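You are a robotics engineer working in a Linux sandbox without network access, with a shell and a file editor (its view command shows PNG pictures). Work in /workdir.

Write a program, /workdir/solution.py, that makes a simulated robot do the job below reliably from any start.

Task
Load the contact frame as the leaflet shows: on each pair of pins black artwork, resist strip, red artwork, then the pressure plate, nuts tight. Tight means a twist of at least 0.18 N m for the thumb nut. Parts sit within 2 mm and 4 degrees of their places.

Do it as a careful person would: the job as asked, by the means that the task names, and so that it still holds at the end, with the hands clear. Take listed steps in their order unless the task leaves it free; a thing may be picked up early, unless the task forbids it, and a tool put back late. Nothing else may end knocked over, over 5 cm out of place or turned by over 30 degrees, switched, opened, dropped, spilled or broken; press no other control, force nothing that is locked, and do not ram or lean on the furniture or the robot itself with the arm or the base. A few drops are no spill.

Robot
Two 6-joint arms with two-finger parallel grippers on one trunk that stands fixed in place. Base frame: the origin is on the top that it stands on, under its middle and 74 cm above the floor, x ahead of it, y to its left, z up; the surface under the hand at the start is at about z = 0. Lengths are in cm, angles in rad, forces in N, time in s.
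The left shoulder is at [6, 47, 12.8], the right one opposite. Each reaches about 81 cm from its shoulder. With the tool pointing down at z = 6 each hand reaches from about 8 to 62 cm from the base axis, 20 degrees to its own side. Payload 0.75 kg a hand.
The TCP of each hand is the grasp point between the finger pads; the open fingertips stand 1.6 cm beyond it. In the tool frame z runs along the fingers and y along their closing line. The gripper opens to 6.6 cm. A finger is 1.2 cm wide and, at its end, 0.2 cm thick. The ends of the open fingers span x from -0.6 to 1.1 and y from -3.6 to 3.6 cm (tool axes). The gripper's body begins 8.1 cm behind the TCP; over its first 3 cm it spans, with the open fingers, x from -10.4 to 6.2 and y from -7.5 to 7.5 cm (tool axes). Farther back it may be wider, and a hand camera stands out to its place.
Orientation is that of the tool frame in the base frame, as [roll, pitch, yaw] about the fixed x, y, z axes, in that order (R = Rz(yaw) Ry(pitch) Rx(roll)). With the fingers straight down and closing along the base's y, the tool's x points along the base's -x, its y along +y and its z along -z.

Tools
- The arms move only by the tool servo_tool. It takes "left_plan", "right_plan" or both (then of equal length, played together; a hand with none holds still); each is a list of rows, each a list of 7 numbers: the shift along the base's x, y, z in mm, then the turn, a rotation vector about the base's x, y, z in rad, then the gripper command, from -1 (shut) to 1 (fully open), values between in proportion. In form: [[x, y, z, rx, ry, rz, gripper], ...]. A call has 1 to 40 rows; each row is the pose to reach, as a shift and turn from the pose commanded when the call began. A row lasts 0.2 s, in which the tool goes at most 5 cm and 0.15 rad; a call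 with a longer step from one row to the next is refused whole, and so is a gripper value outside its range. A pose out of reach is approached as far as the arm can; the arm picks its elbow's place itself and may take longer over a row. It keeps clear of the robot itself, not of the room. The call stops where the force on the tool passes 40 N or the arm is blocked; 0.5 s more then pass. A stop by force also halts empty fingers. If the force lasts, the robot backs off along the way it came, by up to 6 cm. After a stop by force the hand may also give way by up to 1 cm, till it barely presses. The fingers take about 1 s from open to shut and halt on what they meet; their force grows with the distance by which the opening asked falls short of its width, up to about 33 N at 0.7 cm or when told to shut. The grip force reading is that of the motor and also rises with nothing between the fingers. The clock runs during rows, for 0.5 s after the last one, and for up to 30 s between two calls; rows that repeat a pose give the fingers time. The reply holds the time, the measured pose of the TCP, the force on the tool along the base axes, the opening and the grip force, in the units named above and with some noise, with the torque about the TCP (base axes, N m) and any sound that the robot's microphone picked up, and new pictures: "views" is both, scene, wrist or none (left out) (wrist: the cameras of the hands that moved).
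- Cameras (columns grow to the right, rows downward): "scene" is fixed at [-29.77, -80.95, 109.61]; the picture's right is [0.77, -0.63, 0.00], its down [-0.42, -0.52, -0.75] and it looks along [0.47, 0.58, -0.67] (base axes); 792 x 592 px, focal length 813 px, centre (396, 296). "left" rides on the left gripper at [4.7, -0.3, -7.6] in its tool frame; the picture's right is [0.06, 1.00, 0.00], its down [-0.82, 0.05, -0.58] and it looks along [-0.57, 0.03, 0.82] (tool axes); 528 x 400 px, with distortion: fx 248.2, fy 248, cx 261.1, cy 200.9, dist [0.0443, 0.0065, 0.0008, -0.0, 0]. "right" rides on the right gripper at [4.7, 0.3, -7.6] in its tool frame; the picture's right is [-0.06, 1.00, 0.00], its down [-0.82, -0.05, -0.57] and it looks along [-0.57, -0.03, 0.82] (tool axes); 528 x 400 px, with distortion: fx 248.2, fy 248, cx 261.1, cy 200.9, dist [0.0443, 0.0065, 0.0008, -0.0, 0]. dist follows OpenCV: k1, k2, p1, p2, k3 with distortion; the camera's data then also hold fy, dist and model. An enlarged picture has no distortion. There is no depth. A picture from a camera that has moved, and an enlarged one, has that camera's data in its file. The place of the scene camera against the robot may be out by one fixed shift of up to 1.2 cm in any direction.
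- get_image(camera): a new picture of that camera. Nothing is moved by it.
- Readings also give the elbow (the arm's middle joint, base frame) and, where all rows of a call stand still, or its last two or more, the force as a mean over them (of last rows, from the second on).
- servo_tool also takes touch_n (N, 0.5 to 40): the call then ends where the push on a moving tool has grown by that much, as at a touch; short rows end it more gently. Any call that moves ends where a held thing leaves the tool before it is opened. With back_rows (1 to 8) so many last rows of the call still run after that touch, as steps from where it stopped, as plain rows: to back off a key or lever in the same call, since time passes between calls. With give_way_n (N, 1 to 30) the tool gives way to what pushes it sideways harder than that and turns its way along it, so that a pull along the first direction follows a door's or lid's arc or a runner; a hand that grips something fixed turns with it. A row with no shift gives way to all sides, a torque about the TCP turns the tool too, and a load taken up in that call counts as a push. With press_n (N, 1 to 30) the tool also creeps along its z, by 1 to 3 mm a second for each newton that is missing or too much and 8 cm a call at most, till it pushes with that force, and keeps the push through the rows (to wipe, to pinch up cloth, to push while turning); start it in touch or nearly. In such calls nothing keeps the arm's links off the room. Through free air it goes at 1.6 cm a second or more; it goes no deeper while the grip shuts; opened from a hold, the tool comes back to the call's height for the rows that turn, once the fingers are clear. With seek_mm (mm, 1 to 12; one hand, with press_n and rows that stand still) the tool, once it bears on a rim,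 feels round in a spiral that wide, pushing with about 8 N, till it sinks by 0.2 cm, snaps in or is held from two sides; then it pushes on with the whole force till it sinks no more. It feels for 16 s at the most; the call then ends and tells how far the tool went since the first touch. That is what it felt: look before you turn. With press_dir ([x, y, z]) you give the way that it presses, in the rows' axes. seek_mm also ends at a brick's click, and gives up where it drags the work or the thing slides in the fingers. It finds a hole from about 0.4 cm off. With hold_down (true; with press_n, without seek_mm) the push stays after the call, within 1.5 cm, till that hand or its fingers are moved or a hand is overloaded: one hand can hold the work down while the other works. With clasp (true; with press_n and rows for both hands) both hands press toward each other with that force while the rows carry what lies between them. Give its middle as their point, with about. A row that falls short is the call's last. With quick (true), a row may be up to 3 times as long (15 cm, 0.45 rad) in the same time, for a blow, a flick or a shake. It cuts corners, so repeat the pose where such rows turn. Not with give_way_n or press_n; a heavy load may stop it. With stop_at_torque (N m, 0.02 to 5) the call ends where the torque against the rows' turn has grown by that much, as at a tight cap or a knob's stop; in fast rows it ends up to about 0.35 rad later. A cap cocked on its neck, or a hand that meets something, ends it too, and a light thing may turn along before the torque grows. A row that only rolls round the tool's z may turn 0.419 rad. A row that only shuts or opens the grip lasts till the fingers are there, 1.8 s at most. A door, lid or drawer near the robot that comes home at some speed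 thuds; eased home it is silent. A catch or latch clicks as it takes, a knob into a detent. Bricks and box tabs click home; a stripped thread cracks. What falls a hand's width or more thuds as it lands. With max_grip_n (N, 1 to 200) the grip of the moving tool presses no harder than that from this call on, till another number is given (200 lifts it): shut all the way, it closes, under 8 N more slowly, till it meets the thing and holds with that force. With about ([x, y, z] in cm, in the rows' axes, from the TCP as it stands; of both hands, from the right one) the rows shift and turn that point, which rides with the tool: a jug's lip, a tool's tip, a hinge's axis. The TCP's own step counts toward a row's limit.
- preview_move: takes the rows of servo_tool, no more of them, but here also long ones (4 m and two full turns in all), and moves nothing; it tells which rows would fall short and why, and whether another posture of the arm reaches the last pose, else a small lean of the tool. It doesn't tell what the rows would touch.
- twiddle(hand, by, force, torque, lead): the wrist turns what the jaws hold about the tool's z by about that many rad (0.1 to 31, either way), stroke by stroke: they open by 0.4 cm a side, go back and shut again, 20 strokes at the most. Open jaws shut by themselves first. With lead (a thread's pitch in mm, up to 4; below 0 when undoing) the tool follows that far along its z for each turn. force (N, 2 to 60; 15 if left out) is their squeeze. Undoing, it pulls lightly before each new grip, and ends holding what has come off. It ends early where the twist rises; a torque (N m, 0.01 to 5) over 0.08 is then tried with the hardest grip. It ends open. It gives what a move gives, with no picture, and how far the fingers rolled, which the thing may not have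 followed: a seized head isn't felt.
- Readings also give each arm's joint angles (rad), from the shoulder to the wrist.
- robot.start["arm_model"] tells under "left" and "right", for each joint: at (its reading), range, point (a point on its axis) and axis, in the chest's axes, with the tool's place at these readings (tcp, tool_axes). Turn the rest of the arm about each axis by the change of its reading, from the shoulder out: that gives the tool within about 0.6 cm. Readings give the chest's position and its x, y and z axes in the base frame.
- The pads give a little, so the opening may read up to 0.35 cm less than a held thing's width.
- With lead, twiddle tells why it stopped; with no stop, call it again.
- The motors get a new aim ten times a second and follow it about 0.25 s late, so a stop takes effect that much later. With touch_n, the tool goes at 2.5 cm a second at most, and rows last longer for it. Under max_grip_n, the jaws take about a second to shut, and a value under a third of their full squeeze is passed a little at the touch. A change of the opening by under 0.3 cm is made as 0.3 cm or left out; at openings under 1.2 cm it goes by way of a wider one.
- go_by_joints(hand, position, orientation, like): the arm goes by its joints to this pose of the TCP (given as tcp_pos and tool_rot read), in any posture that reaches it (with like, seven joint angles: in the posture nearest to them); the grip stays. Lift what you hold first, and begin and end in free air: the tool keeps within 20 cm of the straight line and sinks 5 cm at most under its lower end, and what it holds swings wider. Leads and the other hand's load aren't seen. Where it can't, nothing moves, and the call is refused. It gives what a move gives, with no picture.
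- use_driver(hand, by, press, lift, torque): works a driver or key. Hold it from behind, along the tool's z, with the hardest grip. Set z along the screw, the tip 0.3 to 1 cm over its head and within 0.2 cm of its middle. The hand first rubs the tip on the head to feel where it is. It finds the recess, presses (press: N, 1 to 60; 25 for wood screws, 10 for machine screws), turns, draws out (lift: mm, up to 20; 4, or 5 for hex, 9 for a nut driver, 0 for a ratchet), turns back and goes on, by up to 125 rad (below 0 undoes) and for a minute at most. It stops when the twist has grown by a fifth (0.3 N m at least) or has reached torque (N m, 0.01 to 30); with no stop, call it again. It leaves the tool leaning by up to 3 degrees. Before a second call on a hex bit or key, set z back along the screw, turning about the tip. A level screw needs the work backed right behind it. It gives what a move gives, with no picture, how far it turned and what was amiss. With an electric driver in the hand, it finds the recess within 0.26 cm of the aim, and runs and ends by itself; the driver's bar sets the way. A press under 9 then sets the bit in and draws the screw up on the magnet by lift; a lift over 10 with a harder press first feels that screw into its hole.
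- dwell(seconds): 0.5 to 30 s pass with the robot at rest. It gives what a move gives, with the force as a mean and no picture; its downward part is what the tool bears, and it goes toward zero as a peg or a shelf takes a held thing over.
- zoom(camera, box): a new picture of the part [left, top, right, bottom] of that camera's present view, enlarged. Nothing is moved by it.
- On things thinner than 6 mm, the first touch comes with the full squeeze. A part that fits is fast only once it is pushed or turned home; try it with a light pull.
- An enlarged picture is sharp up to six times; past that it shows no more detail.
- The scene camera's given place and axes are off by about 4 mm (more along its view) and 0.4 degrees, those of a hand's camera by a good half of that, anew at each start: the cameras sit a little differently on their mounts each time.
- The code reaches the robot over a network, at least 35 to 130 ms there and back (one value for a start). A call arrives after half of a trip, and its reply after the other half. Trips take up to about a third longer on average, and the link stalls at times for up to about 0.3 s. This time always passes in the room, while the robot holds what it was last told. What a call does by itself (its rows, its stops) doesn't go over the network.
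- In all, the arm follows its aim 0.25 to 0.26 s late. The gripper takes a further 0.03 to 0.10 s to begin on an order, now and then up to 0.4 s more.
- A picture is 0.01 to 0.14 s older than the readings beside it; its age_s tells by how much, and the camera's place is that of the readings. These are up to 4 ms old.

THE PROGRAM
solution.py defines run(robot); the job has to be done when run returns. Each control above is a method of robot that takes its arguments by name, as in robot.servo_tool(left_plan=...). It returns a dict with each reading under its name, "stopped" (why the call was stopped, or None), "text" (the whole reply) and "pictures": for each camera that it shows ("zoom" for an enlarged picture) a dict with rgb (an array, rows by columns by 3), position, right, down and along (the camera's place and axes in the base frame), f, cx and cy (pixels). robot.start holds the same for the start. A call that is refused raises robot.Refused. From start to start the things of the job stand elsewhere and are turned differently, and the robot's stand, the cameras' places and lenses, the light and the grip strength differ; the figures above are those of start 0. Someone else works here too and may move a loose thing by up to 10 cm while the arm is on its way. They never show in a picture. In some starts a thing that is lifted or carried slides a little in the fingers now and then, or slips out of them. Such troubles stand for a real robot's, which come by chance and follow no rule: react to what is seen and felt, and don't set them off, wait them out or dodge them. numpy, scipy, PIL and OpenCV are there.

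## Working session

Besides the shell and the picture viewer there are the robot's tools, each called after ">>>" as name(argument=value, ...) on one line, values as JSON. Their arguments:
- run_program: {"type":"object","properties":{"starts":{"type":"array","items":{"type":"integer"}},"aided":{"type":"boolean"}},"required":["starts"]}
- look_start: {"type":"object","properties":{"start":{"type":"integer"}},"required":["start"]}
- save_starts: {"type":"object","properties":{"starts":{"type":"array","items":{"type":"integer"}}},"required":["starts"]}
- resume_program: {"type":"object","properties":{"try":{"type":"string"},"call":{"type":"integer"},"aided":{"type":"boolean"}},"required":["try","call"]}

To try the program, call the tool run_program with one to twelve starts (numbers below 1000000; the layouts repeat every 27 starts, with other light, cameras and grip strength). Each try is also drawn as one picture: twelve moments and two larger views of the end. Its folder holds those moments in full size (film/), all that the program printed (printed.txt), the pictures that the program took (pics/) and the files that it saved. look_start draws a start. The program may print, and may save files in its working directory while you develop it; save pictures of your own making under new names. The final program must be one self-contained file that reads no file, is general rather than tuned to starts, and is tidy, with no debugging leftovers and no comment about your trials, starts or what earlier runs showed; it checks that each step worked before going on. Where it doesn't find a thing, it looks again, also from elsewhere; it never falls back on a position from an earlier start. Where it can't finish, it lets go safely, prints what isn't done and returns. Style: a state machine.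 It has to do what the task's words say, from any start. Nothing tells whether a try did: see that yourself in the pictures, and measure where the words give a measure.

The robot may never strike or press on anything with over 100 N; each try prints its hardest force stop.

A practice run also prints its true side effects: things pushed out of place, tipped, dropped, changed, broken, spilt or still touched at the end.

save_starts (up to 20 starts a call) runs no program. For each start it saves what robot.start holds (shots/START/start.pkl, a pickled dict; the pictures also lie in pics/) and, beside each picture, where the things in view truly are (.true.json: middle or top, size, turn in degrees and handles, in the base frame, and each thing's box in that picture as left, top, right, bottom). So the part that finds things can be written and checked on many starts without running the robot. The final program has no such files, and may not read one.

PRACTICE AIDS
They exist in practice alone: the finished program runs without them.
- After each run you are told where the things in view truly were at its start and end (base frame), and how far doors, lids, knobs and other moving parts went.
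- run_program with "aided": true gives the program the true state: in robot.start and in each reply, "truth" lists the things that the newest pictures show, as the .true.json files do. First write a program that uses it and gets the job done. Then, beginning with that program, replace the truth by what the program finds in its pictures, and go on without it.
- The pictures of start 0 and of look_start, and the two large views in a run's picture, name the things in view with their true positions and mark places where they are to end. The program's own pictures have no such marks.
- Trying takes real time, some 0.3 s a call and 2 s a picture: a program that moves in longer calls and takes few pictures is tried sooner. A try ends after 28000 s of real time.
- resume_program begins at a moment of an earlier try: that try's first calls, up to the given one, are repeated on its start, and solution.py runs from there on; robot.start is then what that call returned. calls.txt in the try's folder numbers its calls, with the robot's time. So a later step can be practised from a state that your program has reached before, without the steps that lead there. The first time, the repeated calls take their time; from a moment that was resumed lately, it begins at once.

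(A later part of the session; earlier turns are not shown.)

```bash
cd /workdir && cat src/20_edges.py
```

```text
# ---------------------------------------------------------------------------
# Pictures, and fitting a part's edges to them
# ---------------------------------------------------------------------------

# How the (red, green) values change from outside an edge to inside it.
BRIGHT, DARK, RED, EITHER = (0.4, 0.92), (-0.7, -0.7), (0.45, -0.9), (0.0, 0.0)


class View:
    """One picture with its lens. Points are given in the camera's own axes."""

    def __init__(self, picture):
        self.rgb = picture["rgb"]
        self.size = np.array(self.rgb.shape[1::-1])
        axes = np.c_[picture["right"], picture["down"], picture["along"]]
        self.read_pose = pose(picture["position"], Rotation.from_matrix(axes).as_matrix())
        self.f = np.array([picture["f"], picture.get("fy", picture["f"])], float)
        self.centre = np.array([picture["cx"], picture["cy"]], float) - 0.5
        self.dist = np.array(picture.get("dist", np.zeros(5)), float)
        self.free = np.ones(self.rgb.shape[:2], np.uint8)
        self.smoothed = {}

    def pixels(self, points):
        xy = points[..., :2] / np.maximum(points[..., 2:], 0.05)
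        if self.dist.any():
            k1, k2, p1, p2, k3 = self.dist
            x, y = xy[..., 0], xy[..., 1]
            r2 = np.minimum(x * x + y * y, 4.0)
            gain = 1 + r2 * (k1 + r2 * (k2 + r2 * k3))
            xy = np.stack([x * gain + 2 * p1 * x * y + p2 * (r2 + 2 * x * x),
                           y * gain + p1 * (r2 + 2 * y * y) + 2 * p2 * x * y], -1)
        return xy * self.f + self.centre

    def shows(self, pixels, margin=3):
        inside = np.all((pixels >= margin) & (pixels <= self.size - 1 - margin), -1)
        at = np.clip(np.rint(pixels), 0, self.size - 1).astype(int)
        return inside & (self.free[at[..., 1], at[..., 0]] > 0)

    def sample(self, pixels, blur=0.8):
        """Red and green values at these pixels (the safelight leaves no blue)."""
        if blur not in self.smoothed:
            self.smoothed[blur] = cv2.GaussianBlur(self.rgb[..., :2].astype(np.float32), (0, 0), blur)
        grid = pixels.reshape(-1, pixels.shape[-2], 2).astype(np.float32)
        values = cv2.remap(self.smoothed[blur], grid, None, cv2.INTER_LINEAR,
                           borderMode=cv2.BORDER_REPLICATE)
        return values.reshape(pixels.shape)


@dataclass
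class Edges:
    """Points on edges, with the edge's direction, the way to its inside, and its look."""
    at: np.ndarray
    along: np.ndarray
    inward: np.ndarray
    tone: np.ndarray
    weight: np.ndarray

    @staticmethod
    def make(at, along, inward, tone, weight):
        def each(v):
            return np.broadcast_to(np.asarray(v, float), (len(at), np.shape(v)[-1]))
        return Edges(at, each(along), each(inward), each(tone), np.full(len(at), float(weight)))

    @staticmethod
    def join(parts):
        return Edges(*(np.concatenate(column) for column in zip(*(p.columns() for p in parts))))

    def columns(self):
        return self.at, self.along, self.inward, self.tone, self.weight

    def only(self, keep):
        return Edges(*(column[keep] for column in self.columns()))

    def placed(self, T):
        R = T[:3, :3].T
        return Edges(apply(T, self.at), self.along @ R, self.inward @ R, self.tone, self.weight)


def line(a, b, inward, tone, weight=1.0, step=0.2, trim=0.1):
    a, b = np.asarray(a, float), np.asarray(b, float)
    length = norm(b - a)
    s = np.linspace(trim, length - trim, max(2, int(length / step)))
    return Edges.make(a + np.outer(s, unit(b - a)), unit(b - a), inward, tone, weight)


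def circle(centre, radius, tone, weight=1.0, count=24):
    angle = (np.arange(count) + 0.5) * 2 * np.pi / count
    out = np.c_[np.cos(angle), np.sin(angle), np.zeros(count)]
    return Edges.make(np.asarray(centre) + radius * out, np.cross(Z_AXIS, out), -out, tone, weight)


def box_outline(eye, centre, half, z_range, tone, weight=1.0, step=0.2, silhouette=False):
    """A block's top edges; with silhouette, the lower edge of each side that faces the eye."""
    centre, parts = np.array([*centre, 0.0]), []
    for k, axis, other in ((0, X_AXIS, Y_AXIS), (1, Y_AXIS, X_AXIS)):
        for out in (axis, -axis):
            middle = centre + out * half[k]
            facing = (eye - middle) @ out > 0
            middle = middle + Z_AXIS * z_range[0 if facing and silhouette else 1]
            parts.append(line(middle - other * half[1 - k], middle + other * half[1 - k],
                              -out, tone, weight, step))
    return Edges.join(parts)


def rod_sides(eye, foot, radius, z_range, tone, weight=1.0, step=0.1):
    """The two outlines of an upright cylinder."""
    foot = np.array([*foot, 0.0])
    to_eye = (eye - foot) * (1, 1, 0)
    cos = min(radius / max(norm(to_eye), 1e-6), 1.0)
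    parts = []
    for side in (-1, 1):
        out = rot(Z_AXIS * side * np.arccos(cos)) @ unit(to_eye)
        a, b = (foot + out * radius + Z_AXIS * z for z in z_range)
        parts.append(line(a, b, -out, tone, weight, step, trim=0.05))
    edges = Edges.join(parts)
    return edges.only(np.full(len(edges.at), cos < 0.4))


@dataclass
class Solid:
    """A block or an upright rod that hides what lies behind it."""
    T: np.ndarray
    half: tuple
    round: bool = False

    def placed(self, T):
        return Solid(T @ self.T, self.half, self.round)

    def hides(self, eye, points, margin):
        back = inv(self.T)
        start = apply(back, eye)
        ray = apply(back, points) - start
        ray[np.abs(ray) < 1e-9] = 1e-9
        half = np.asarray(self.half) + margin
        ends = (np.stack([-half, half])[:, None] - start) / ray
        enter, leave = ends.min(0).max(1), ends.max(0).min(1)
        if self.round:
            a, b = (ray[:, :2] ** 2).sum(1), ray[:, :2] @ start[:2]
            root = b * b - a * (start[:2] @ start[:2] - half[0] ** 2)
            spread = np.sqrt(np.maximum(root, 0))
            enter = np.maximum(enter, (-b - spread) / a)
            leave = np.where(root > 0, np.minimum(leave, (-b + spread) / a), -1)
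        return (enter < leave) & (leave > 0) & (enter < 1)


def block(centre, half, z_range, round=False):
    low, high = z_range
    return Solid(shift(*centre, (low + high) / 2), (*half, (high - low) / 2), round)


def rod(centre, radius, z_range):
    return block(centre, (radius, radius), z_range, round=True)


def unhidden(edges, eye, solids, margin):
    keep = np.ones(len(edges.at), bool)
    for solid in solids:
        keep &= ~solid.hides(eye, edges.at, margin)
    return edges.only(keep)


def seen_edges(shape, T, others=()):
    """The edges of a shape at pose T in camera axes that neither it nor the other solids hide."""
    eye = inv(T)[:3, 3]
    edges = unhidden(shape.edges(eye), eye, shape.solids, -0.02)
    return unhidden(edges, eye, [solid.placed(inv(T)) for solid in others], 0.12)


def project_edges(view, edges, T):
    """Pixel and inward pixel normal of each edge point, and whether the picture shows it."""
    placed = edges.placed(T)
    pixels = view.pixels(placed.at)
    tangent = unit(view.pixels(placed.at + 0.01 * placed.along) - pixels)
    normal = np.c_[-tangent[:, 1], tangent[:, 0]]
    inward = view.pixels(placed.at + 0.01 * placed.inward) - pixels
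    normal *= np.where((normal * inward).sum(1) < 0, -1, 1)[:, None]
    return pixels, normal, view.shows(pixels) & (placed.at[:, 2] > 1)


def edge_strength(view, pixels, normal, tone, offsets, blur):
    """The step in colour, of the expected kind, at each offset along each normal."""
    tangent = np.c_[-normal[:, 1], normal[:, 0]]
    spacing = offsets[1] - offsets[0]
    steps = np.r_[offsets - spacing / 2, offsets[-1] + spacing / 2]
    track = pixels[:, None] + normal[:, None] * steps[:, None]
    values = sum(view.sample(track + tangent[:, None] * k * blur, blur) for k in (-2, 0, 2)) / 3
    slope = np.diff(values, axis=1) / spacing * blur
    strength = np.where(tone.any(1)[:, None], np.maximum((slope * tone[:, None]).sum(2), 0),
                        np.linalg.norm(slope, axis=2))
    return strength * view.shows(track[:, 1:], 1)


def edge_candidates(view, pixels, normal, tone, reach):
    """Offsets and credibility of the three clearest edges along each normal."""
    blur = 0.8 if reach <= 5 else 1.3 if reach <= 14 else 2.2
    spacing = 1.0 if reach <= 14 else 2.0
    offsets = np.arange(-reach - spacing, reach + 1.5 * spacing, spacing)
    strength = edge_strength(view, pixels, normal, tone, offsets, blur)
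    before, here, after = strength[:, :-2], strength[:, 1:-1], strength[:, 2:]
    peak = np.where((here > before) & (here >= after), here, 0)
    fine = 0.5 * (before - after) / np.minimum(before - 2 * here + after, -1e-6)
    best = np.argsort(-peak, axis=1)[:, :3]
    where = np.take_along_axis(offsets[1:-1] + spacing * np.clip(fine, -0.5, 0.5), best, 1)
    peak = np.take_along_axis(peak, best, 1)
    credit = peak ** 2 / (peak ** 2 + 2.5 ** 2) * np.sqrt(peak / np.maximum(peak[:, :1], 1e-6))
    return where, credit


@dataclass
class Fit:
    T: np.ndarray           # the shape's pose in camera axes
    support: float          # share of its visible edge points that the pictures confirm
    count: int              # number of those visible points
    covariance: np.ndarray  # of shift and turn, in the shape's own axes

    def spread(self, point=(0, 0, 0)):
        """How uncertain a point of the shape is, along each of the shape's axes."""
        J = np.c_[np.eye(3), np.cross(np.eye(3), point).T]
        return np.sqrt(np.diag(J @ self.covariance @ J.T))


def fit_shape(views, shape, T, freedom, reaches, others=(), anchor=None):
    """Moves a shape, from pose T in camera axes, onto its edges in views from one camera place.

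    freedom gives the expected deviation from anchor along and about the shape's own axes,
    reaches how far edges are sought in each round (cm, at the shape).
    """
    anchor = T if anchor is None else anchor
    prior = np.diag(1 / np.asarray(freedom, float) ** 2)
    information, support, count = prior, 0.0, 0
    for reach in reaches:
        edges, found = seen_edges(shape, T, others), []
        for view in views:
            pixels, normal, shown = project_edges(view, edges, T)
            if shown.sum() < 3:
                continue
            part = edges.only(shown)
            scale = view.f[0] / np.median(apply(T, part.at)[:, 2])
            width = max(2.0, np.ceil(reach * scale))
            offsets, credit = edge_candidates(view, pixels[shown], normal[shown], part.tone, width)
            base = (pixels[shown] * normal[shown]).sum(1)
            noise = 0.35 + 0.004 * scale
            found.append((view, part, normal[shown], base[:, None] + offsets, credit, width, noise))
        if not found:
            return Fit(T, 0.0, 0, np.linalg.inv(prior))
        for narrowing in (0.6, 0.45, 0.33, 0.25, 0.2):
            off = inv(anchor) @ T
            information = prior.copy()
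            pull = -prior @ np.r_[off[:3, 3], rot_vector(off[:3, :3])]
            support, count = 0.0, 0
            for view, part, normal, targets, credit, width, noise in found:
                points = apply(T, part.at)
                miss = targets - (view.pixels(points) * normal).sum(1)[:, None]
                sigma = max(width * narrowing, 1.6 * noise)
                share = credit * np.exp(-0.5 * (miss / sigma) ** 2)
                share /= share.sum(1, keepdims=True) + 0.15
                nf = normal * view.f / points[:, 2:]
                slope = np.c_[nf, -(nf * points[:, :2]).sum(1) / points[:, 2]] @ T[:3, :3]
                J = np.c_[slope, np.cross(part.at, slope)]
                weight = part.weight / max(sigma, 2.5 * noise) ** 2
                information += (J * (share.sum(1) * weight)[:, None]).T @ J
                pull += J.T @ ((share * miss).sum(1) * weight)
                support += (credit * (np.abs(miss) < 3 * noise)).max(1) @ part.weight
                count += part.weight.sum()
            step = np.linalg.solve(information, pull)
            T = T @ pose(step[:3], rot(step[3:]))
    return Fit(T, support / count, int(count), np.linalg.inv(information))


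def slide_onto(view, shape, T, reach, turns=(0.0,), others=()):
    """Coarse search: swings the line of sight by up to reach pixels till the edges match best."""
    edges = seen_edges(shape, T, others)
    image = cv2.GaussianBlur(view.rgb[..., :2].astype(np.float32), (0, 0), 1.6)
    slopes = [cv2.Sobel(image, cv2.CV_32F, dx, 1 - dx) / 8 * view.free[..., None] for dx in (1, 0)]
    span = np.arange(-reach, reach + 1, max(2, reach // 14))
    shifts = np.stack(np.meshgrid(span, span), -1).reshape(-1, 2)
    best = (-1.0, T)
    for angle in turns:
        turned = T @ turn(Z_AXIS, angle)
        pixels, normal, shown = project_edges(view, edges, turned)
        use = np.flatnonzero(shown)[::max(1, shown.sum() // 150)]
        if len(use) < 5:
            continue
        at = np.clip(np.rint(pixels[use] + shifts[:, None]), 0, view.size - 1).astype(int)
        slope = sum(s[at[..., 1], at[..., 0]] * normal[use, k, None] for k, s in enumerate(slopes))
        tone = edges.tone[use]
        strength = np.where(tone.any(1), np.maximum((slope * tone).sum(2), 0),
                            np.linalg.norm(slope, axis=2))
        score = strength / (strength + 3) @ edges.weight[use] / edges.weight[use].sum()
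        if score.max() > best[0]:
            middle = apply(turned, edges.at[use]).mean(0)
            aim = middle / middle[2] + np.r_[shifts[score.argmax()] / view.f, 0]
            best = (score.max(), pose(R=rot_between(middle, aim)) @ turned)
    return best[1]
```

```bash
cd /workdir && cat src/30_shapes.py src/50_kinds.py
```

```text
# ---------------------------------------------------------------------------
# The parts' shapes. Each has its origin in the middle of its underside.
# ---------------------------------------------------------------------------


def reverse(tone):
    return -np.asarray(tone)


class Pin:
    radius, length = 0.397, 3.4

    def __init__(self, sunk=0.0):
        self.sunk = sunk
        self.solids = [rod((0, 0), self.radius, (sunk, self.length - 0.12))]

    def edges(self, eye):
        top = circle((0, 0, self.length), 0.275, EITHER, count=12)
        rim = circle((0, 0, self.length - 0.12), self.radius, EITHER, count=16)
        sides = rod_sides(eye, (0, 0), self.radius, (self.sunk + 0.1, self.length - 0.2), EITHER)
        return Edges.join([top, rim, sides])


class HeldPin(Pin):
    """A pin between the fingers, which shows both its ends."""

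    def edges(self, eye):
        return Edges.join([circle((0, 0, 0.12), self.radius, EITHER, count=32),
                           circle((0, 0, self.length), 0.275, EITHER),
                           circle((0, 0, self.length - 0.12), self.radius, EITHER),
                           rod_sides(eye, (0, 0), self.radius, (0.15, 1.6), EITHER)])


class Socketed:
    """A shape that pins stand in; filled lists the sockets that hold one."""
    sockets, top, body = [], 0.0, []

    def __init__(self, filled=()):
        self.filled = list(filled)

    def pins(self):
        return [(Pin(self.top - self.sockets[k][2]), shift(*self.sockets[k])) for k in self.filled]

    @property
    def solids(self):
        return self.body + [solid.placed(T) for pin, T in self.pins() for solid in pin.solids]

    def pin_edges(self, eye):
        return [pin.edges(apply(inv(T), eye)).placed(T) for pin, T in self.pins()]


class Holder(Socketed):
    half, top = (7.8, 1.4), 1.4
    sockets = [(x, 0.0, 0.4) for x in (-6.0, -2.0, 2.0, 6.0)]

    def edges(self, eye):
        outline = box_outline(eye, (0, 0), self.half, (0, self.top), DARK, silhouette=True)
        return Edges.join([outline] + self.pin_edges(eye))


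class Frame(Socketed):
    half, base, top, stud_top = (7.98, 11.98), 1.135, 2.4, 5.4
    beds, studs = (-5.0, 5.0), (-10.0, 10.0)
    sockets = [(x, y, 1.2) for y in (-5.0, 5.0) for x in (-5.6, 5.6)]
    body = ([block((0, y), (6.9, 1.9), (1.2, 2.4)) for y in beds]
            + [rod((0, y), 0.3, (1.2, 5.34)) for y in studs])

    def edges(self, eye):
        parts = [box_outline(eye, (0, 0), self.half, (0, self.base), BRIGHT, 0.4, 0.3)]
        parts += [box_outline(eye, (0, y), (6.9, 1.9), (0, self.top), BRIGHT) for y in self.beds]
        parts += [rod_sides(eye, (0, y), 0.3, (1.5, 5.3), EITHER, 0.5) for y in self.studs]
        parts += [circle((x, y, self.top), 0.4, DARK)
                  for k, (x, y, _) in enumerate(self.sockets) if k not in self.filled]
        return Edges.join(parts + self.pin_edges(eye))


class Strip:
    """An artwork or a resist strip; its length lies along x."""
    half, holes = (6.75, 2.5), (-5.6, 5.6)

    def __init__(self, tone, thickness, face, hole):
        self.tone, self.top, self.face, self.hole = tone, thickness, face, hole
        self.solids = [block((0, 0), self.half, (0, thickness - 0.03))]

    def edges(self, eye):
        parts = [box_outline(eye, (0, 0), self.face, (0, self.top), self.tone)]
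        parts += [circle((x, 0, self.top), self.hole, reverse(self.tone)) for x in self.holes]
        return Edges.join(parts)


class Plate:
    """The pressure plate; its length lies along y and its handle along x."""
    half, top, handle_top, handle_half = (4.2, 11.8), 0.8, 3.4, (2.5, 0.7)
    solids = [block((0, 0), handle_half, (top, handle_top - 0.05))]

    def edges(self, eye):
        parts = [box_outline(eye, (0, 0), self.half, (0, self.top), DARK, silhouette=True)]
        parts += [box_outline(eye, (0, y), (3.5, 3.0), (self.top, 0), reverse(DARK), silhouette=True)
                  for y in (-5.0, 5.0)]
        return Edges.join(parts)


class Nut:
    radius, top = 1.28, 1.6
    solids = [rod((0, 0), radius, (0, top - 0.05))]

    def edges(self, eye):
        return Edges.join([circle((0, 0, self.top), 1.26, EITHER, count=48),
                           circle((0, 0, self.top), 0.335, DARK)])


BLACK_ARTWORK = Strip(DARK, 0.3, (6.7, 2.45), 0.55)
RESIST_STRIP = Strip(EITHER, 0.2, (6.75, 2.5), 0.45)
RED_ARTWORK = Strip(RED, 0.3, (6.7, 2.45), 0.55)
# ---------------------------------------------------------------------------
# The kinds of part, how each is taken, and where it goes on the frame
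# ---------------------------------------------------------------------------

TWO_WAYS = (0.0, np.pi)
ANY_WAY = tuple(np.arange(24) * np.pi / 12)


@dataclass(eq=False)
class Kind:
    name: str
    shape: object
    height: float
    marks: tuple                # the points that have to meet their holes, pins or studs
    turns: tuple = TWO_WAYS     # turns about its upright that leave it the same
    tips: float = 0.0           # height on the part to which the fingertips go
    back: float = 0.0           # how far off its middle, so that the camera sees both its ends
    lean: float = 0.0
    width: float = 0.0          # what the fingers close on
    opening: float = FULL_OPENING
    force: float = 200.0

    @property
    def round(self):
        return self.turns is ANY_WAY


def strip_kind(name, shape):
    marks = tuple((x, 0, 0) for x in shape.holes)
    return Kind(name, shape, shape.top, marks, tips=-0.3, back=2.0, lean=20 * DEG, width=5.0, force=15.0)


PIN = Kind("register pin", Pin(), Pin.length, ((0, 0, 0),), ANY_WAY, tips=1.6, lean=12 * DEG, width=0.8, opening=2.8)
BLACK = strip_kind("black artwork", BLACK_ARTWORK)
RESIST = strip_kind("resist strip", RESIST_STRIP)
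RED_FILM = strip_kind("red artwork", RED_ARTWORK)
PLATE = Kind("pressure plate", Plate(), Plate.handle_top, tuple((0, y, 0) for y in Frame.studs),
             tips=1.3, lean=15 * DEG, width=1.4, opening=4.0)
NUT = Kind("thumb nut", Nut(), Nut.top, ((0, 0, 0),), ANY_WAY, tips=0.35, width=2.55, opening=4.8, force=20.0)
FRAME = Kind("contact frame", None, Frame.stud_top, tuple(Frame.sockets))
HOLDER = Kind("pin holder", None, 3.8, tuple(Holder.sockets))


@dataclass(eq=False)
class Part:
    kind: Kind
    T: np.ndarray
    shape: object = None

    def __post_init__(self):
        self.shape = self.shape or self.kind.shape

    @property
    def at(self):
        return self.T[:3, 3]


@dataclass(eq=False)
class Seat:
    """A part's place in the frame's axes."""
    kind: Kind
    at: tuple
    entry: float    # how far above that place it first meets its hole, pins or studs
    let_go: float   # how far above that place the fingers open
    part: Part = None


def seats_in_order():
    pin_top, level = Frame.sockets[0][2] + Pin.length, Frame.top
    seats = [Seat(PIN, at, Frame.top - at[2], 0.15) for at in Frame.sockets]
    for kind in (BLACK, RESIST, RED_FILM):
        seats += [Seat(kind, (0, y, level), pin_top - level, 0.7) for y in Frame.beds]
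        level += kind.height
    seats.append(Seat(PLATE, (0, 0, level), Frame.stud_top - level, 0.0))
    level += Plate.top
    return seats + [Seat(NUT, (0, y, level), Frame.stud_top - level, 0.0) for y in Frame.studs]
```

```bash
cd /workdir && cat src/40_arm.py
```

```text
# ---------------------------------------------------------------------------
# An arm: its kinematics, their calibration from pictures, and its moves
# ---------------------------------------------------------------------------

DOWN = np.diag([-1.0, 1.0, -1.0])
FINGERTIP = np.array([0.28, 0.0, 1.62])     # middle of the fingers' ends, in tool axes
FULL_OPENING = 6.6


class Trouble(Exception):
    """A step did not work out; the text says what was seen or felt."""


def hand_axes(heading, lean=0.0):
    """Fingers down, the hand camera looking toward heading; lean swings its gaze downward."""
    return rot(Z_AXIS * heading) @ rot(Y_AXIS * lean) @ DOWN


def fingertips_at(point, heading, lean=0.0):
    R = hand_axes(heading, lean)
    return pose(point - R @ FINGERTIP, R)


def twists(axes, points, at):
    """Columns: the shift of point at and the turn, for a unit turn about each axis."""
    return np.vstack([np.cross(axes, at - points).T, np.transpose(axes)])


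class Chain:
    """The six joints as the robot describes them."""

    def __init__(self, start, side):
        model, chest = start["arm_model"][side], np.array(start["chest position"])
        self.used = [k for k, axis in enumerate(model["axis"]) if norm(axis) > 0.5]
        self.at, self.range = (np.array(model[key])[self.used] for key in ("at", "range"))
        self.points = np.array(model["point"])[self.used] + chest
        self.axes = unit(np.array(model["axis"])[self.used])
        axes = Rotation.from_matrix(np.transpose(model["tool_axes"])).as_matrix()
        self.tool = pose(model["tcp"] + chest, axes)
        self.shoulder = self.points[1]

    def forward(self, q):
        """The tool's pose, and the axes of the joints with a point on each."""
        T, axes, points = np.eye(4), [], []
        for axis, point, angle in zip(self.axes, self.points, q - self.at):
            axes.append(T[:3, :3] @ axis)
            points.append(T[:3, :3] @ point + T[:3, 3])
            R = rot(axis * angle)
            T = T @ pose(point - R @ point, R)
        return T @ self.tool, np.array(axes), np.array(points)

    def solve(self, T, q):
        """The joint angles near q that give pose T, or None."""
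        for _ in range(40):
            now, axes, points = self.forward(q)
            gap = pose_gap(now, T)
            if np.abs(gap).max() < 1e-5:
                return np.r_[q[:5], wrap(q[5])]
            step = np.linalg.lstsq(twists(axes, points, now[:3, 3]), gap, rcond=1e-6)[0]
            q = q + step * min(1.0, 0.4 / np.abs(step[:5]).max())
        return None

    def posture(self, T):
        """The elbow-up joint angles for pose T, or None where they come near a limit."""
        here, there = (P[:2, 3] - self.shoulder[:2] for P in (self.tool, T))
        swing = wrap(np.arctan2(there[1], there[0]) - np.arctan2(here[1], here[0]))
        q = np.array([self.at[0] + swing * self.axes[0, 2], 0.2, 1.5, 0.0, 1.4, 0.0])
        gap = pose_gap(self.forward(q)[0], T)
        q[5] = gap[5]
        q = self.solve(T, q)
        low = self.range[:, 0] + (0.1, 0.1, 0.5, 1.6, 2.1, 0.15)
        high = self.range[:, 1] - (0.1, 0.1, 0.1, 1.6, 0.08, 0.15)
        return q if q is not None and np.all((q > low) & (q < high)) else None


class Calibration:
    """What lies between the readings and the truth: joint offsets, the arm's base, the camera's mount."""

    def __init__(self, chain, mount):
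        self.chain, self.given_mount = chain, mount
        self.prior = np.r_[[2.5 * DEG] * 6, [1.0] * 3, 0.5 * DEG, 0.5 * DEG, 2 * DEG, [0.2] * 3, [0.3 * DEG] * 3]
        self.covariance = np.diag(self.prior ** 2)
        self.sightings = []
        self.take(np.zeros(18))

    def take(self, values):
        self.values, self.offsets = values, values[:6]
        foot = pose(self.chain.points[0])
        self.base = moved(foot, values[6:12]) @ inv(foot)
        self.mount = moved(self.given_mount, values[12:])

    def tool(self, q):
        return self.base @ self.chain.forward(q + self.offsets)[0]

    def slopes(self, q, in_camera):
        """The pose of a thing that the camera sees so, and how each value changes it (its own axes)."""
        tool, axes, points = self.chain.forward(q + self.offsets)
        tool, axes, points = self.base @ tool, axes @ self.base[:3, :3].T, apply(self.base, points)
        camera = tool @ self.mount
        T, R, none = camera @ in_camera, tool[:3, :3], np.zeros((3, 3))
        J = np.hstack([twists(axes, points, T[:3, 3]),
                       np.vstack([np.eye(3), none]), twists(np.eye(3), points[0], T[:3, 3]),
                       np.vstack([R, none]), twists(R.T, camera[:3, 3], T[:3, 3])])
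        return T, np.kron(np.eye(2), T[:3, :3].T) @ J

    def doubt(self, q, in_camera):
        """How far off a thing's place in the camera may be, along and about its own axes."""
        J = self.slopes(q, in_camera)[1]
        return np.sqrt(np.diag(J @ self.covariance @ J.T))

    def learn(self, q, fit, truth, unknown=(0, 0, 0, 0, 0, 0)):
        """Adds a sighting of a thing whose true pose is known but for the deviations unknown."""
        noise = np.r_[[0.025] * 3, [0.08 * DEG] * 3] ** 2 + np.asarray(unknown, float) ** 2
        self.sightings.append((q, fit.T, truth, np.linalg.inv(fit.covariance + np.diag(noise))))
        for _ in range(2):
            information, pull = np.diag(self.prior ** -2.0), -self.values / self.prior ** 2
            for q, in_camera, truth, weight in self.sightings:
                T, J = self.slopes(q, in_camera)
                off = inv(T) @ truth
                miss = np.r_[off[:3, 3], rot_vector(off[:3, :3])]
                expected = np.linalg.inv(weight) + J @ self.covariance @ J.T
                weight = weight / (1 + miss @ np.linalg.solve(expected, miss) / 20)
                information += J.T @ weight @ J
                pull += J.T @ weight @ miss
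            self.take(self.values + np.linalg.solve(information, pull))
        self.covariance = np.linalg.inv(information)


class Slack:
    """Each joint trails its command by its friction. This tracks that gap and leads the command by it."""

    def __init__(self):
        self.width = np.array([3.0, 17.0, 7.5, 4.0, 4.0, 3.5]) * 1e-3
        self.covariance = [np.diag([w, w / 4]) ** 2 for w in self.width]
        self.gap = np.zeros(6)

    def lead(self, travel):
        """The gap between command and joint that makes the joint travel so far."""
        resting = np.clip(self.gap, -0.7 * self.width, 0.7 * self.width)
        return np.where(np.abs(travel) > 6e-4, np.sign(travel) * self.width, resting)

    def forget(self):
        self.gap = np.zeros(6)
        for P, width in zip(self.covariance, self.width):
            P[0, 0] += (2 * width + 0.005) ** 2

    def learn(self, travel, last_leg):
        """After a free move: a joint that moved to the end has its gap at the edge of its slack."""
        drift = 4e-4 + 0.012 * min(norm(travel[:5]), 1.0)
        for k, P in enumerate(self.covariance):
            P[0, 0] += drift ** 2
            P[1, 1] += (0.01 * self.width[k]) ** 2
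            if abs(last_leg[k]) > 1.5e-3 and travel[k] * last_leg[k] > 0:
                side = np.sign(last_leg[k])
            elif abs(self.gap[k]) > self.width[k]:
                side = np.sign(self.gap[k])
            else:
                continue
            h = np.array([1.0, side])
            gain = P @ h / (h @ P @ h + (2.2e-3 + 0.02 * min(abs(last_leg[k]), 0.2)) ** 2)
            offset, widening = gain * (self.gap[k] - side * self.width[k])
            self.gap[k] -= offset
            self.width[k] = max(self.width[k] + widening, 5e-4)
            P -= np.outer(gain, h @ P)


class Arm:
    FINGER = np.array([(0.66, 0.0, 2.0), (0.66, 0.25, 2.0), (-0.2, 0.0, 1.75), (-0.2, 0.25, 1.75),
                       (2.35, 0.0, -4.3), (2.75, 0.5, -4.7), (2.55, 2.6, -4.2), (2.2, 2.7, -5.5),
                       (-1.0, 0.0, -3.0), (-1.0, 0.0, -6.0), (1.0, 4.0, -7.0), (2.3, 3.3, -4.6)])

    def __init__(self, robot, side):
        self.robot, self.side = robot, side
        self.chain, self.slack = Chain(robot.start, side), Slack()
        self.q, self.grip = self.chain.at, 1.0
        self.read(robot.start)
        camera = View(robot.start["pictures"][side]).read_pose
        self.calibration = Calibration(self.chain, inv(self.chain.forward(self.q)[0]) @ camera)

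    def read(self, reply):
        """Takes the joint angles that best agree with both the read angles and the read pose."""
        side = self.side
        R = Rotation.from_euler("xyz", reply[side + "_tool_rot"]).as_matrix()
        q = np.array(reply[side + "_joint angles"])[self.chain.used]
        T, axes, points = self.chain.forward(q)
        trust = np.array([0.04] * 3 + [0.7] * 3)
        J = twists(axes, points, T[:3, 3]) * trust[:, None]
        gap = pose_gap(T, pose(reply[side + "_tcp_pos"], R)) * trust
        q = q + np.linalg.solve(J.T @ J + np.eye(6), J.T @ gap)
        self.slack.gap -= q - self.q
        self.q, self.opening = q, reply[side + "_opening"]
        return reply

    @property
    def tool(self):
        return self.calibration.tool(self.q)

    @property
    def camera(self):
        return self.tool @ self.calibration.mount

    def posture(self, T):
        """The joint readings at which the tool truly is at T, or None."""
        q = self.chain.posture(inv(self.calibration.base) @ T)
        return None if q is None else q - self.calibration.offsets

    def call(self, tool, **arguments):
        reply = self.read(getattr(self.robot, tool)(**arguments))
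        if "out of reach" in reply["text"]:
            reply["stopped"] = reply["stopped"] or "it could not get there"
        if reply["stopped"]:
            self.slack.forget()
        return reply

    def play(self, commands, **options):
        """Sends joint commands as rows, each relative to the command that holds now."""
        begin = self.chain.forward(self.q + self.slack.gap)[0]
        gaps = [pose_gap(begin, self.chain.forward(c)[0]) for c in commands]
        rows = [[*(10 * gap[:3]), *gap[3:], self.grip] for gap in gaps]
        self.slack.gap = commands[-1] - self.q
        return self.call("servo_tool", **{self.side + "_plan": np.array(rows).tolist()}, **options)

    def route(self, goal, T, speed):
        """Joint angles, row by row, that take the TCP straight to T and ease off at the end."""
        begin, model = self.tool, self.calibration
        span = max(norm(T[:3, 3] - begin[:3, 3]) / speed, norm(pose_gap(begin, T)[3:]) / 0.12,
                   np.abs(goal - self.q).max() / 0.12, 1e-6)
        count = int(np.ceil(span))
        shares = np.arange(1, count + 1) / count
        if count > 1:
            shares = np.insert(shares, -1, 1 - 0.25 / count)
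        route = []
        for share in shares:
            q = self.q + share * (goal - self.q)
            way = pose(begin[:3, 3] + share * (T[:3, 3] - begin[:3, 3]), model.tool(q)[:3, :3])
            straight = self.chain.solve(inv(model.base) @ way, q + model.offsets)
            route.append(q if straight is None else straight - model.offsets)
        return route

    def go(self, T, speed=3.5, touching=False, hold=0):
        """Moves the tool straight to its true pose T; speed is in cm a row."""
        goal = self.posture(T)
        if goal is None:
            raise Trouble(f"the {self.side} hand cannot reach {T[:3, 3].round(1)}")
        route = self.route(goal, T, speed)
        while route:
            leg, route = route[:34], route[34:]
            before = np.array([self.q, self.q] + leg)
            travels = before[2:] - before[:-2]
            commands = [q + self.slack.lead(travel) for q, travel in zip(leg, travels)]
            reply = self.play(self.split_long_rows(commands) + commands[-1:] * hold)
            if reply["stopped"]:
                raise Trouble(f"the {self.side} hand was stopped: {reply['stopped']}")
            if not touching:
                self.slack.learn(self.q - before[0], travels[-1])

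    def split_long_rows(self, commands):
        rows = [self.q + self.slack.gap]
        for command in commands:
            gap = pose_gap(*(self.chain.forward(c)[0] for c in (rows[-1], command)))
            count = int(max(norm(gap[:3]) / 4.4, norm(gap[3:]) / 0.135)) + 1
            rows += list(np.linspace(rows[-1], command, count + 1)[1:])
        return rows[1:]

    def miss(self, T, points=(FINGERTIP,)):
        """The largest sideways and vertical distances of these tool points from where T has them."""
        gaps = apply(T, points) - apply(self.tool, points)
        return np.linalg.norm(gaps[:, :2], axis=1).max(), np.abs(gaps[:, 2]).max()

    def settle(self, T, points=(FINGERTIP,), sideways=0.08, vertical=0.15, tries=6, speed=3.5):
        """Goes to T and corrects till the tool is there within the tolerances."""
        for _ in range(tries):
            if np.all(np.array(self.miss(T, points)) <= (sideways, vertical)):
                break
            self.go(T, speed)
        return np.all(np.array(self.miss(T, points)) <= (sideways, vertical))

    def dip_slope(self, point):
        """How a tool point moves for each radian of the shoulder alone."""
        _, axes, points = self.chain.forward(self.q + self.calibration.offsets)
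        base = self.calibration.base
        return np.cross(base[:3, :3] @ axes[1], apply(self.tool, point) - apply(base, points[1]))

    def dip(self, depth, point, wiggle=0.0):
        """Lowers the tool by the shoulder alone, so that friction holds the other joints in line.

        With wiggle (cm) the waist and wrist then circle, which lets a chamfer draw the part in.
        """
        travel = np.eye(6)[1] * depth / -self.dip_slope(point)[2]
        low = self.q + np.sign(travel) * self.slack.width + travel
        commands = [low - travel * share for share in (1.0, 0.6, 0.3, 0.0)]
        if wiggle:
            swing = self.slack.width + wiggle / np.array([40, 40, 35, 20, 22, 6])
            commands += [low + swing * (np.cos(a), 0, 0, 0, np.sin(a), np.cos(1.5 * a))
                         for a in np.arange(8) * np.pi / 2] + [low]
        self.play(commands)

    def set_fingers(self, opening, force=None):
        """Opens or shuts the fingers where the hand stands, and returns the opening that they got to."""
        self.grip = float(np.clip(2 * opening / FULL_OPENING - 1, -1, 1))
        options = {} if force is None else {"max_grip_n": force}
        self.play([self.q + self.slack.gap] * (3 if opening == 0 else 1), **options)
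        return self.opening

    def look(self):
        self.call("dwell", seconds=0.5)
        return self.mask_fingers(View(self.robot.get_image(camera=self.side)["pictures"][self.side]))

    def zoom(self, view, points, margin=0.5):
        """An enlarged view round these points (camera axes), from the same place as view."""
        pixels = view.pixels(points)
        room = margin * view.f[0] / points[:, 2].min()
        half = max((np.ptp(pixels, axis=0) / 2 + room) / view.size) * view.size
        half = np.clip(half, view.size / 10, view.size / 2 - 1)
        middle = np.clip((pixels.min(0) + pixels.max(0)) / 2, half, view.size - half)
        box = np.rint(np.r_[middle - half, middle + half]).astype(int).tolist()
        return self.mask_fingers(View(self.robot.zoom(camera=self.side, box=box)["pictures"]["zoom"]))

    def mask_fingers(self, view):
        for side in (-1, 1):
            corners = (self.FINGER + (0, self.opening / 2, 0)) * (1, side, 1)
            seen = apply(inv(self.calibration.mount), corners)
            pixels = seen[:, :2] / np.maximum(seen[:, 2:], 0.5) * view.f + view.centre
            cv2.fillConvexPoly(view.free, cv2.convexHull(np.rint(pixels).astype(np.int32)), 0)
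        view.free = cv2.erode(view.free, np.ones((7, 7), np.uint8), iterations=round(view.f[0] / 250))
        return view

    def view_pose(self, point, distance, heading, lean, row=-0.3):
        """The tool pose from which the camera has point this far off, above the fingers in its picture."""
        R = hand_axes(heading, lean)
        return pose(point - R @ apply(self.calibration.mount, distance * unit((0, row, 1))), R)
```

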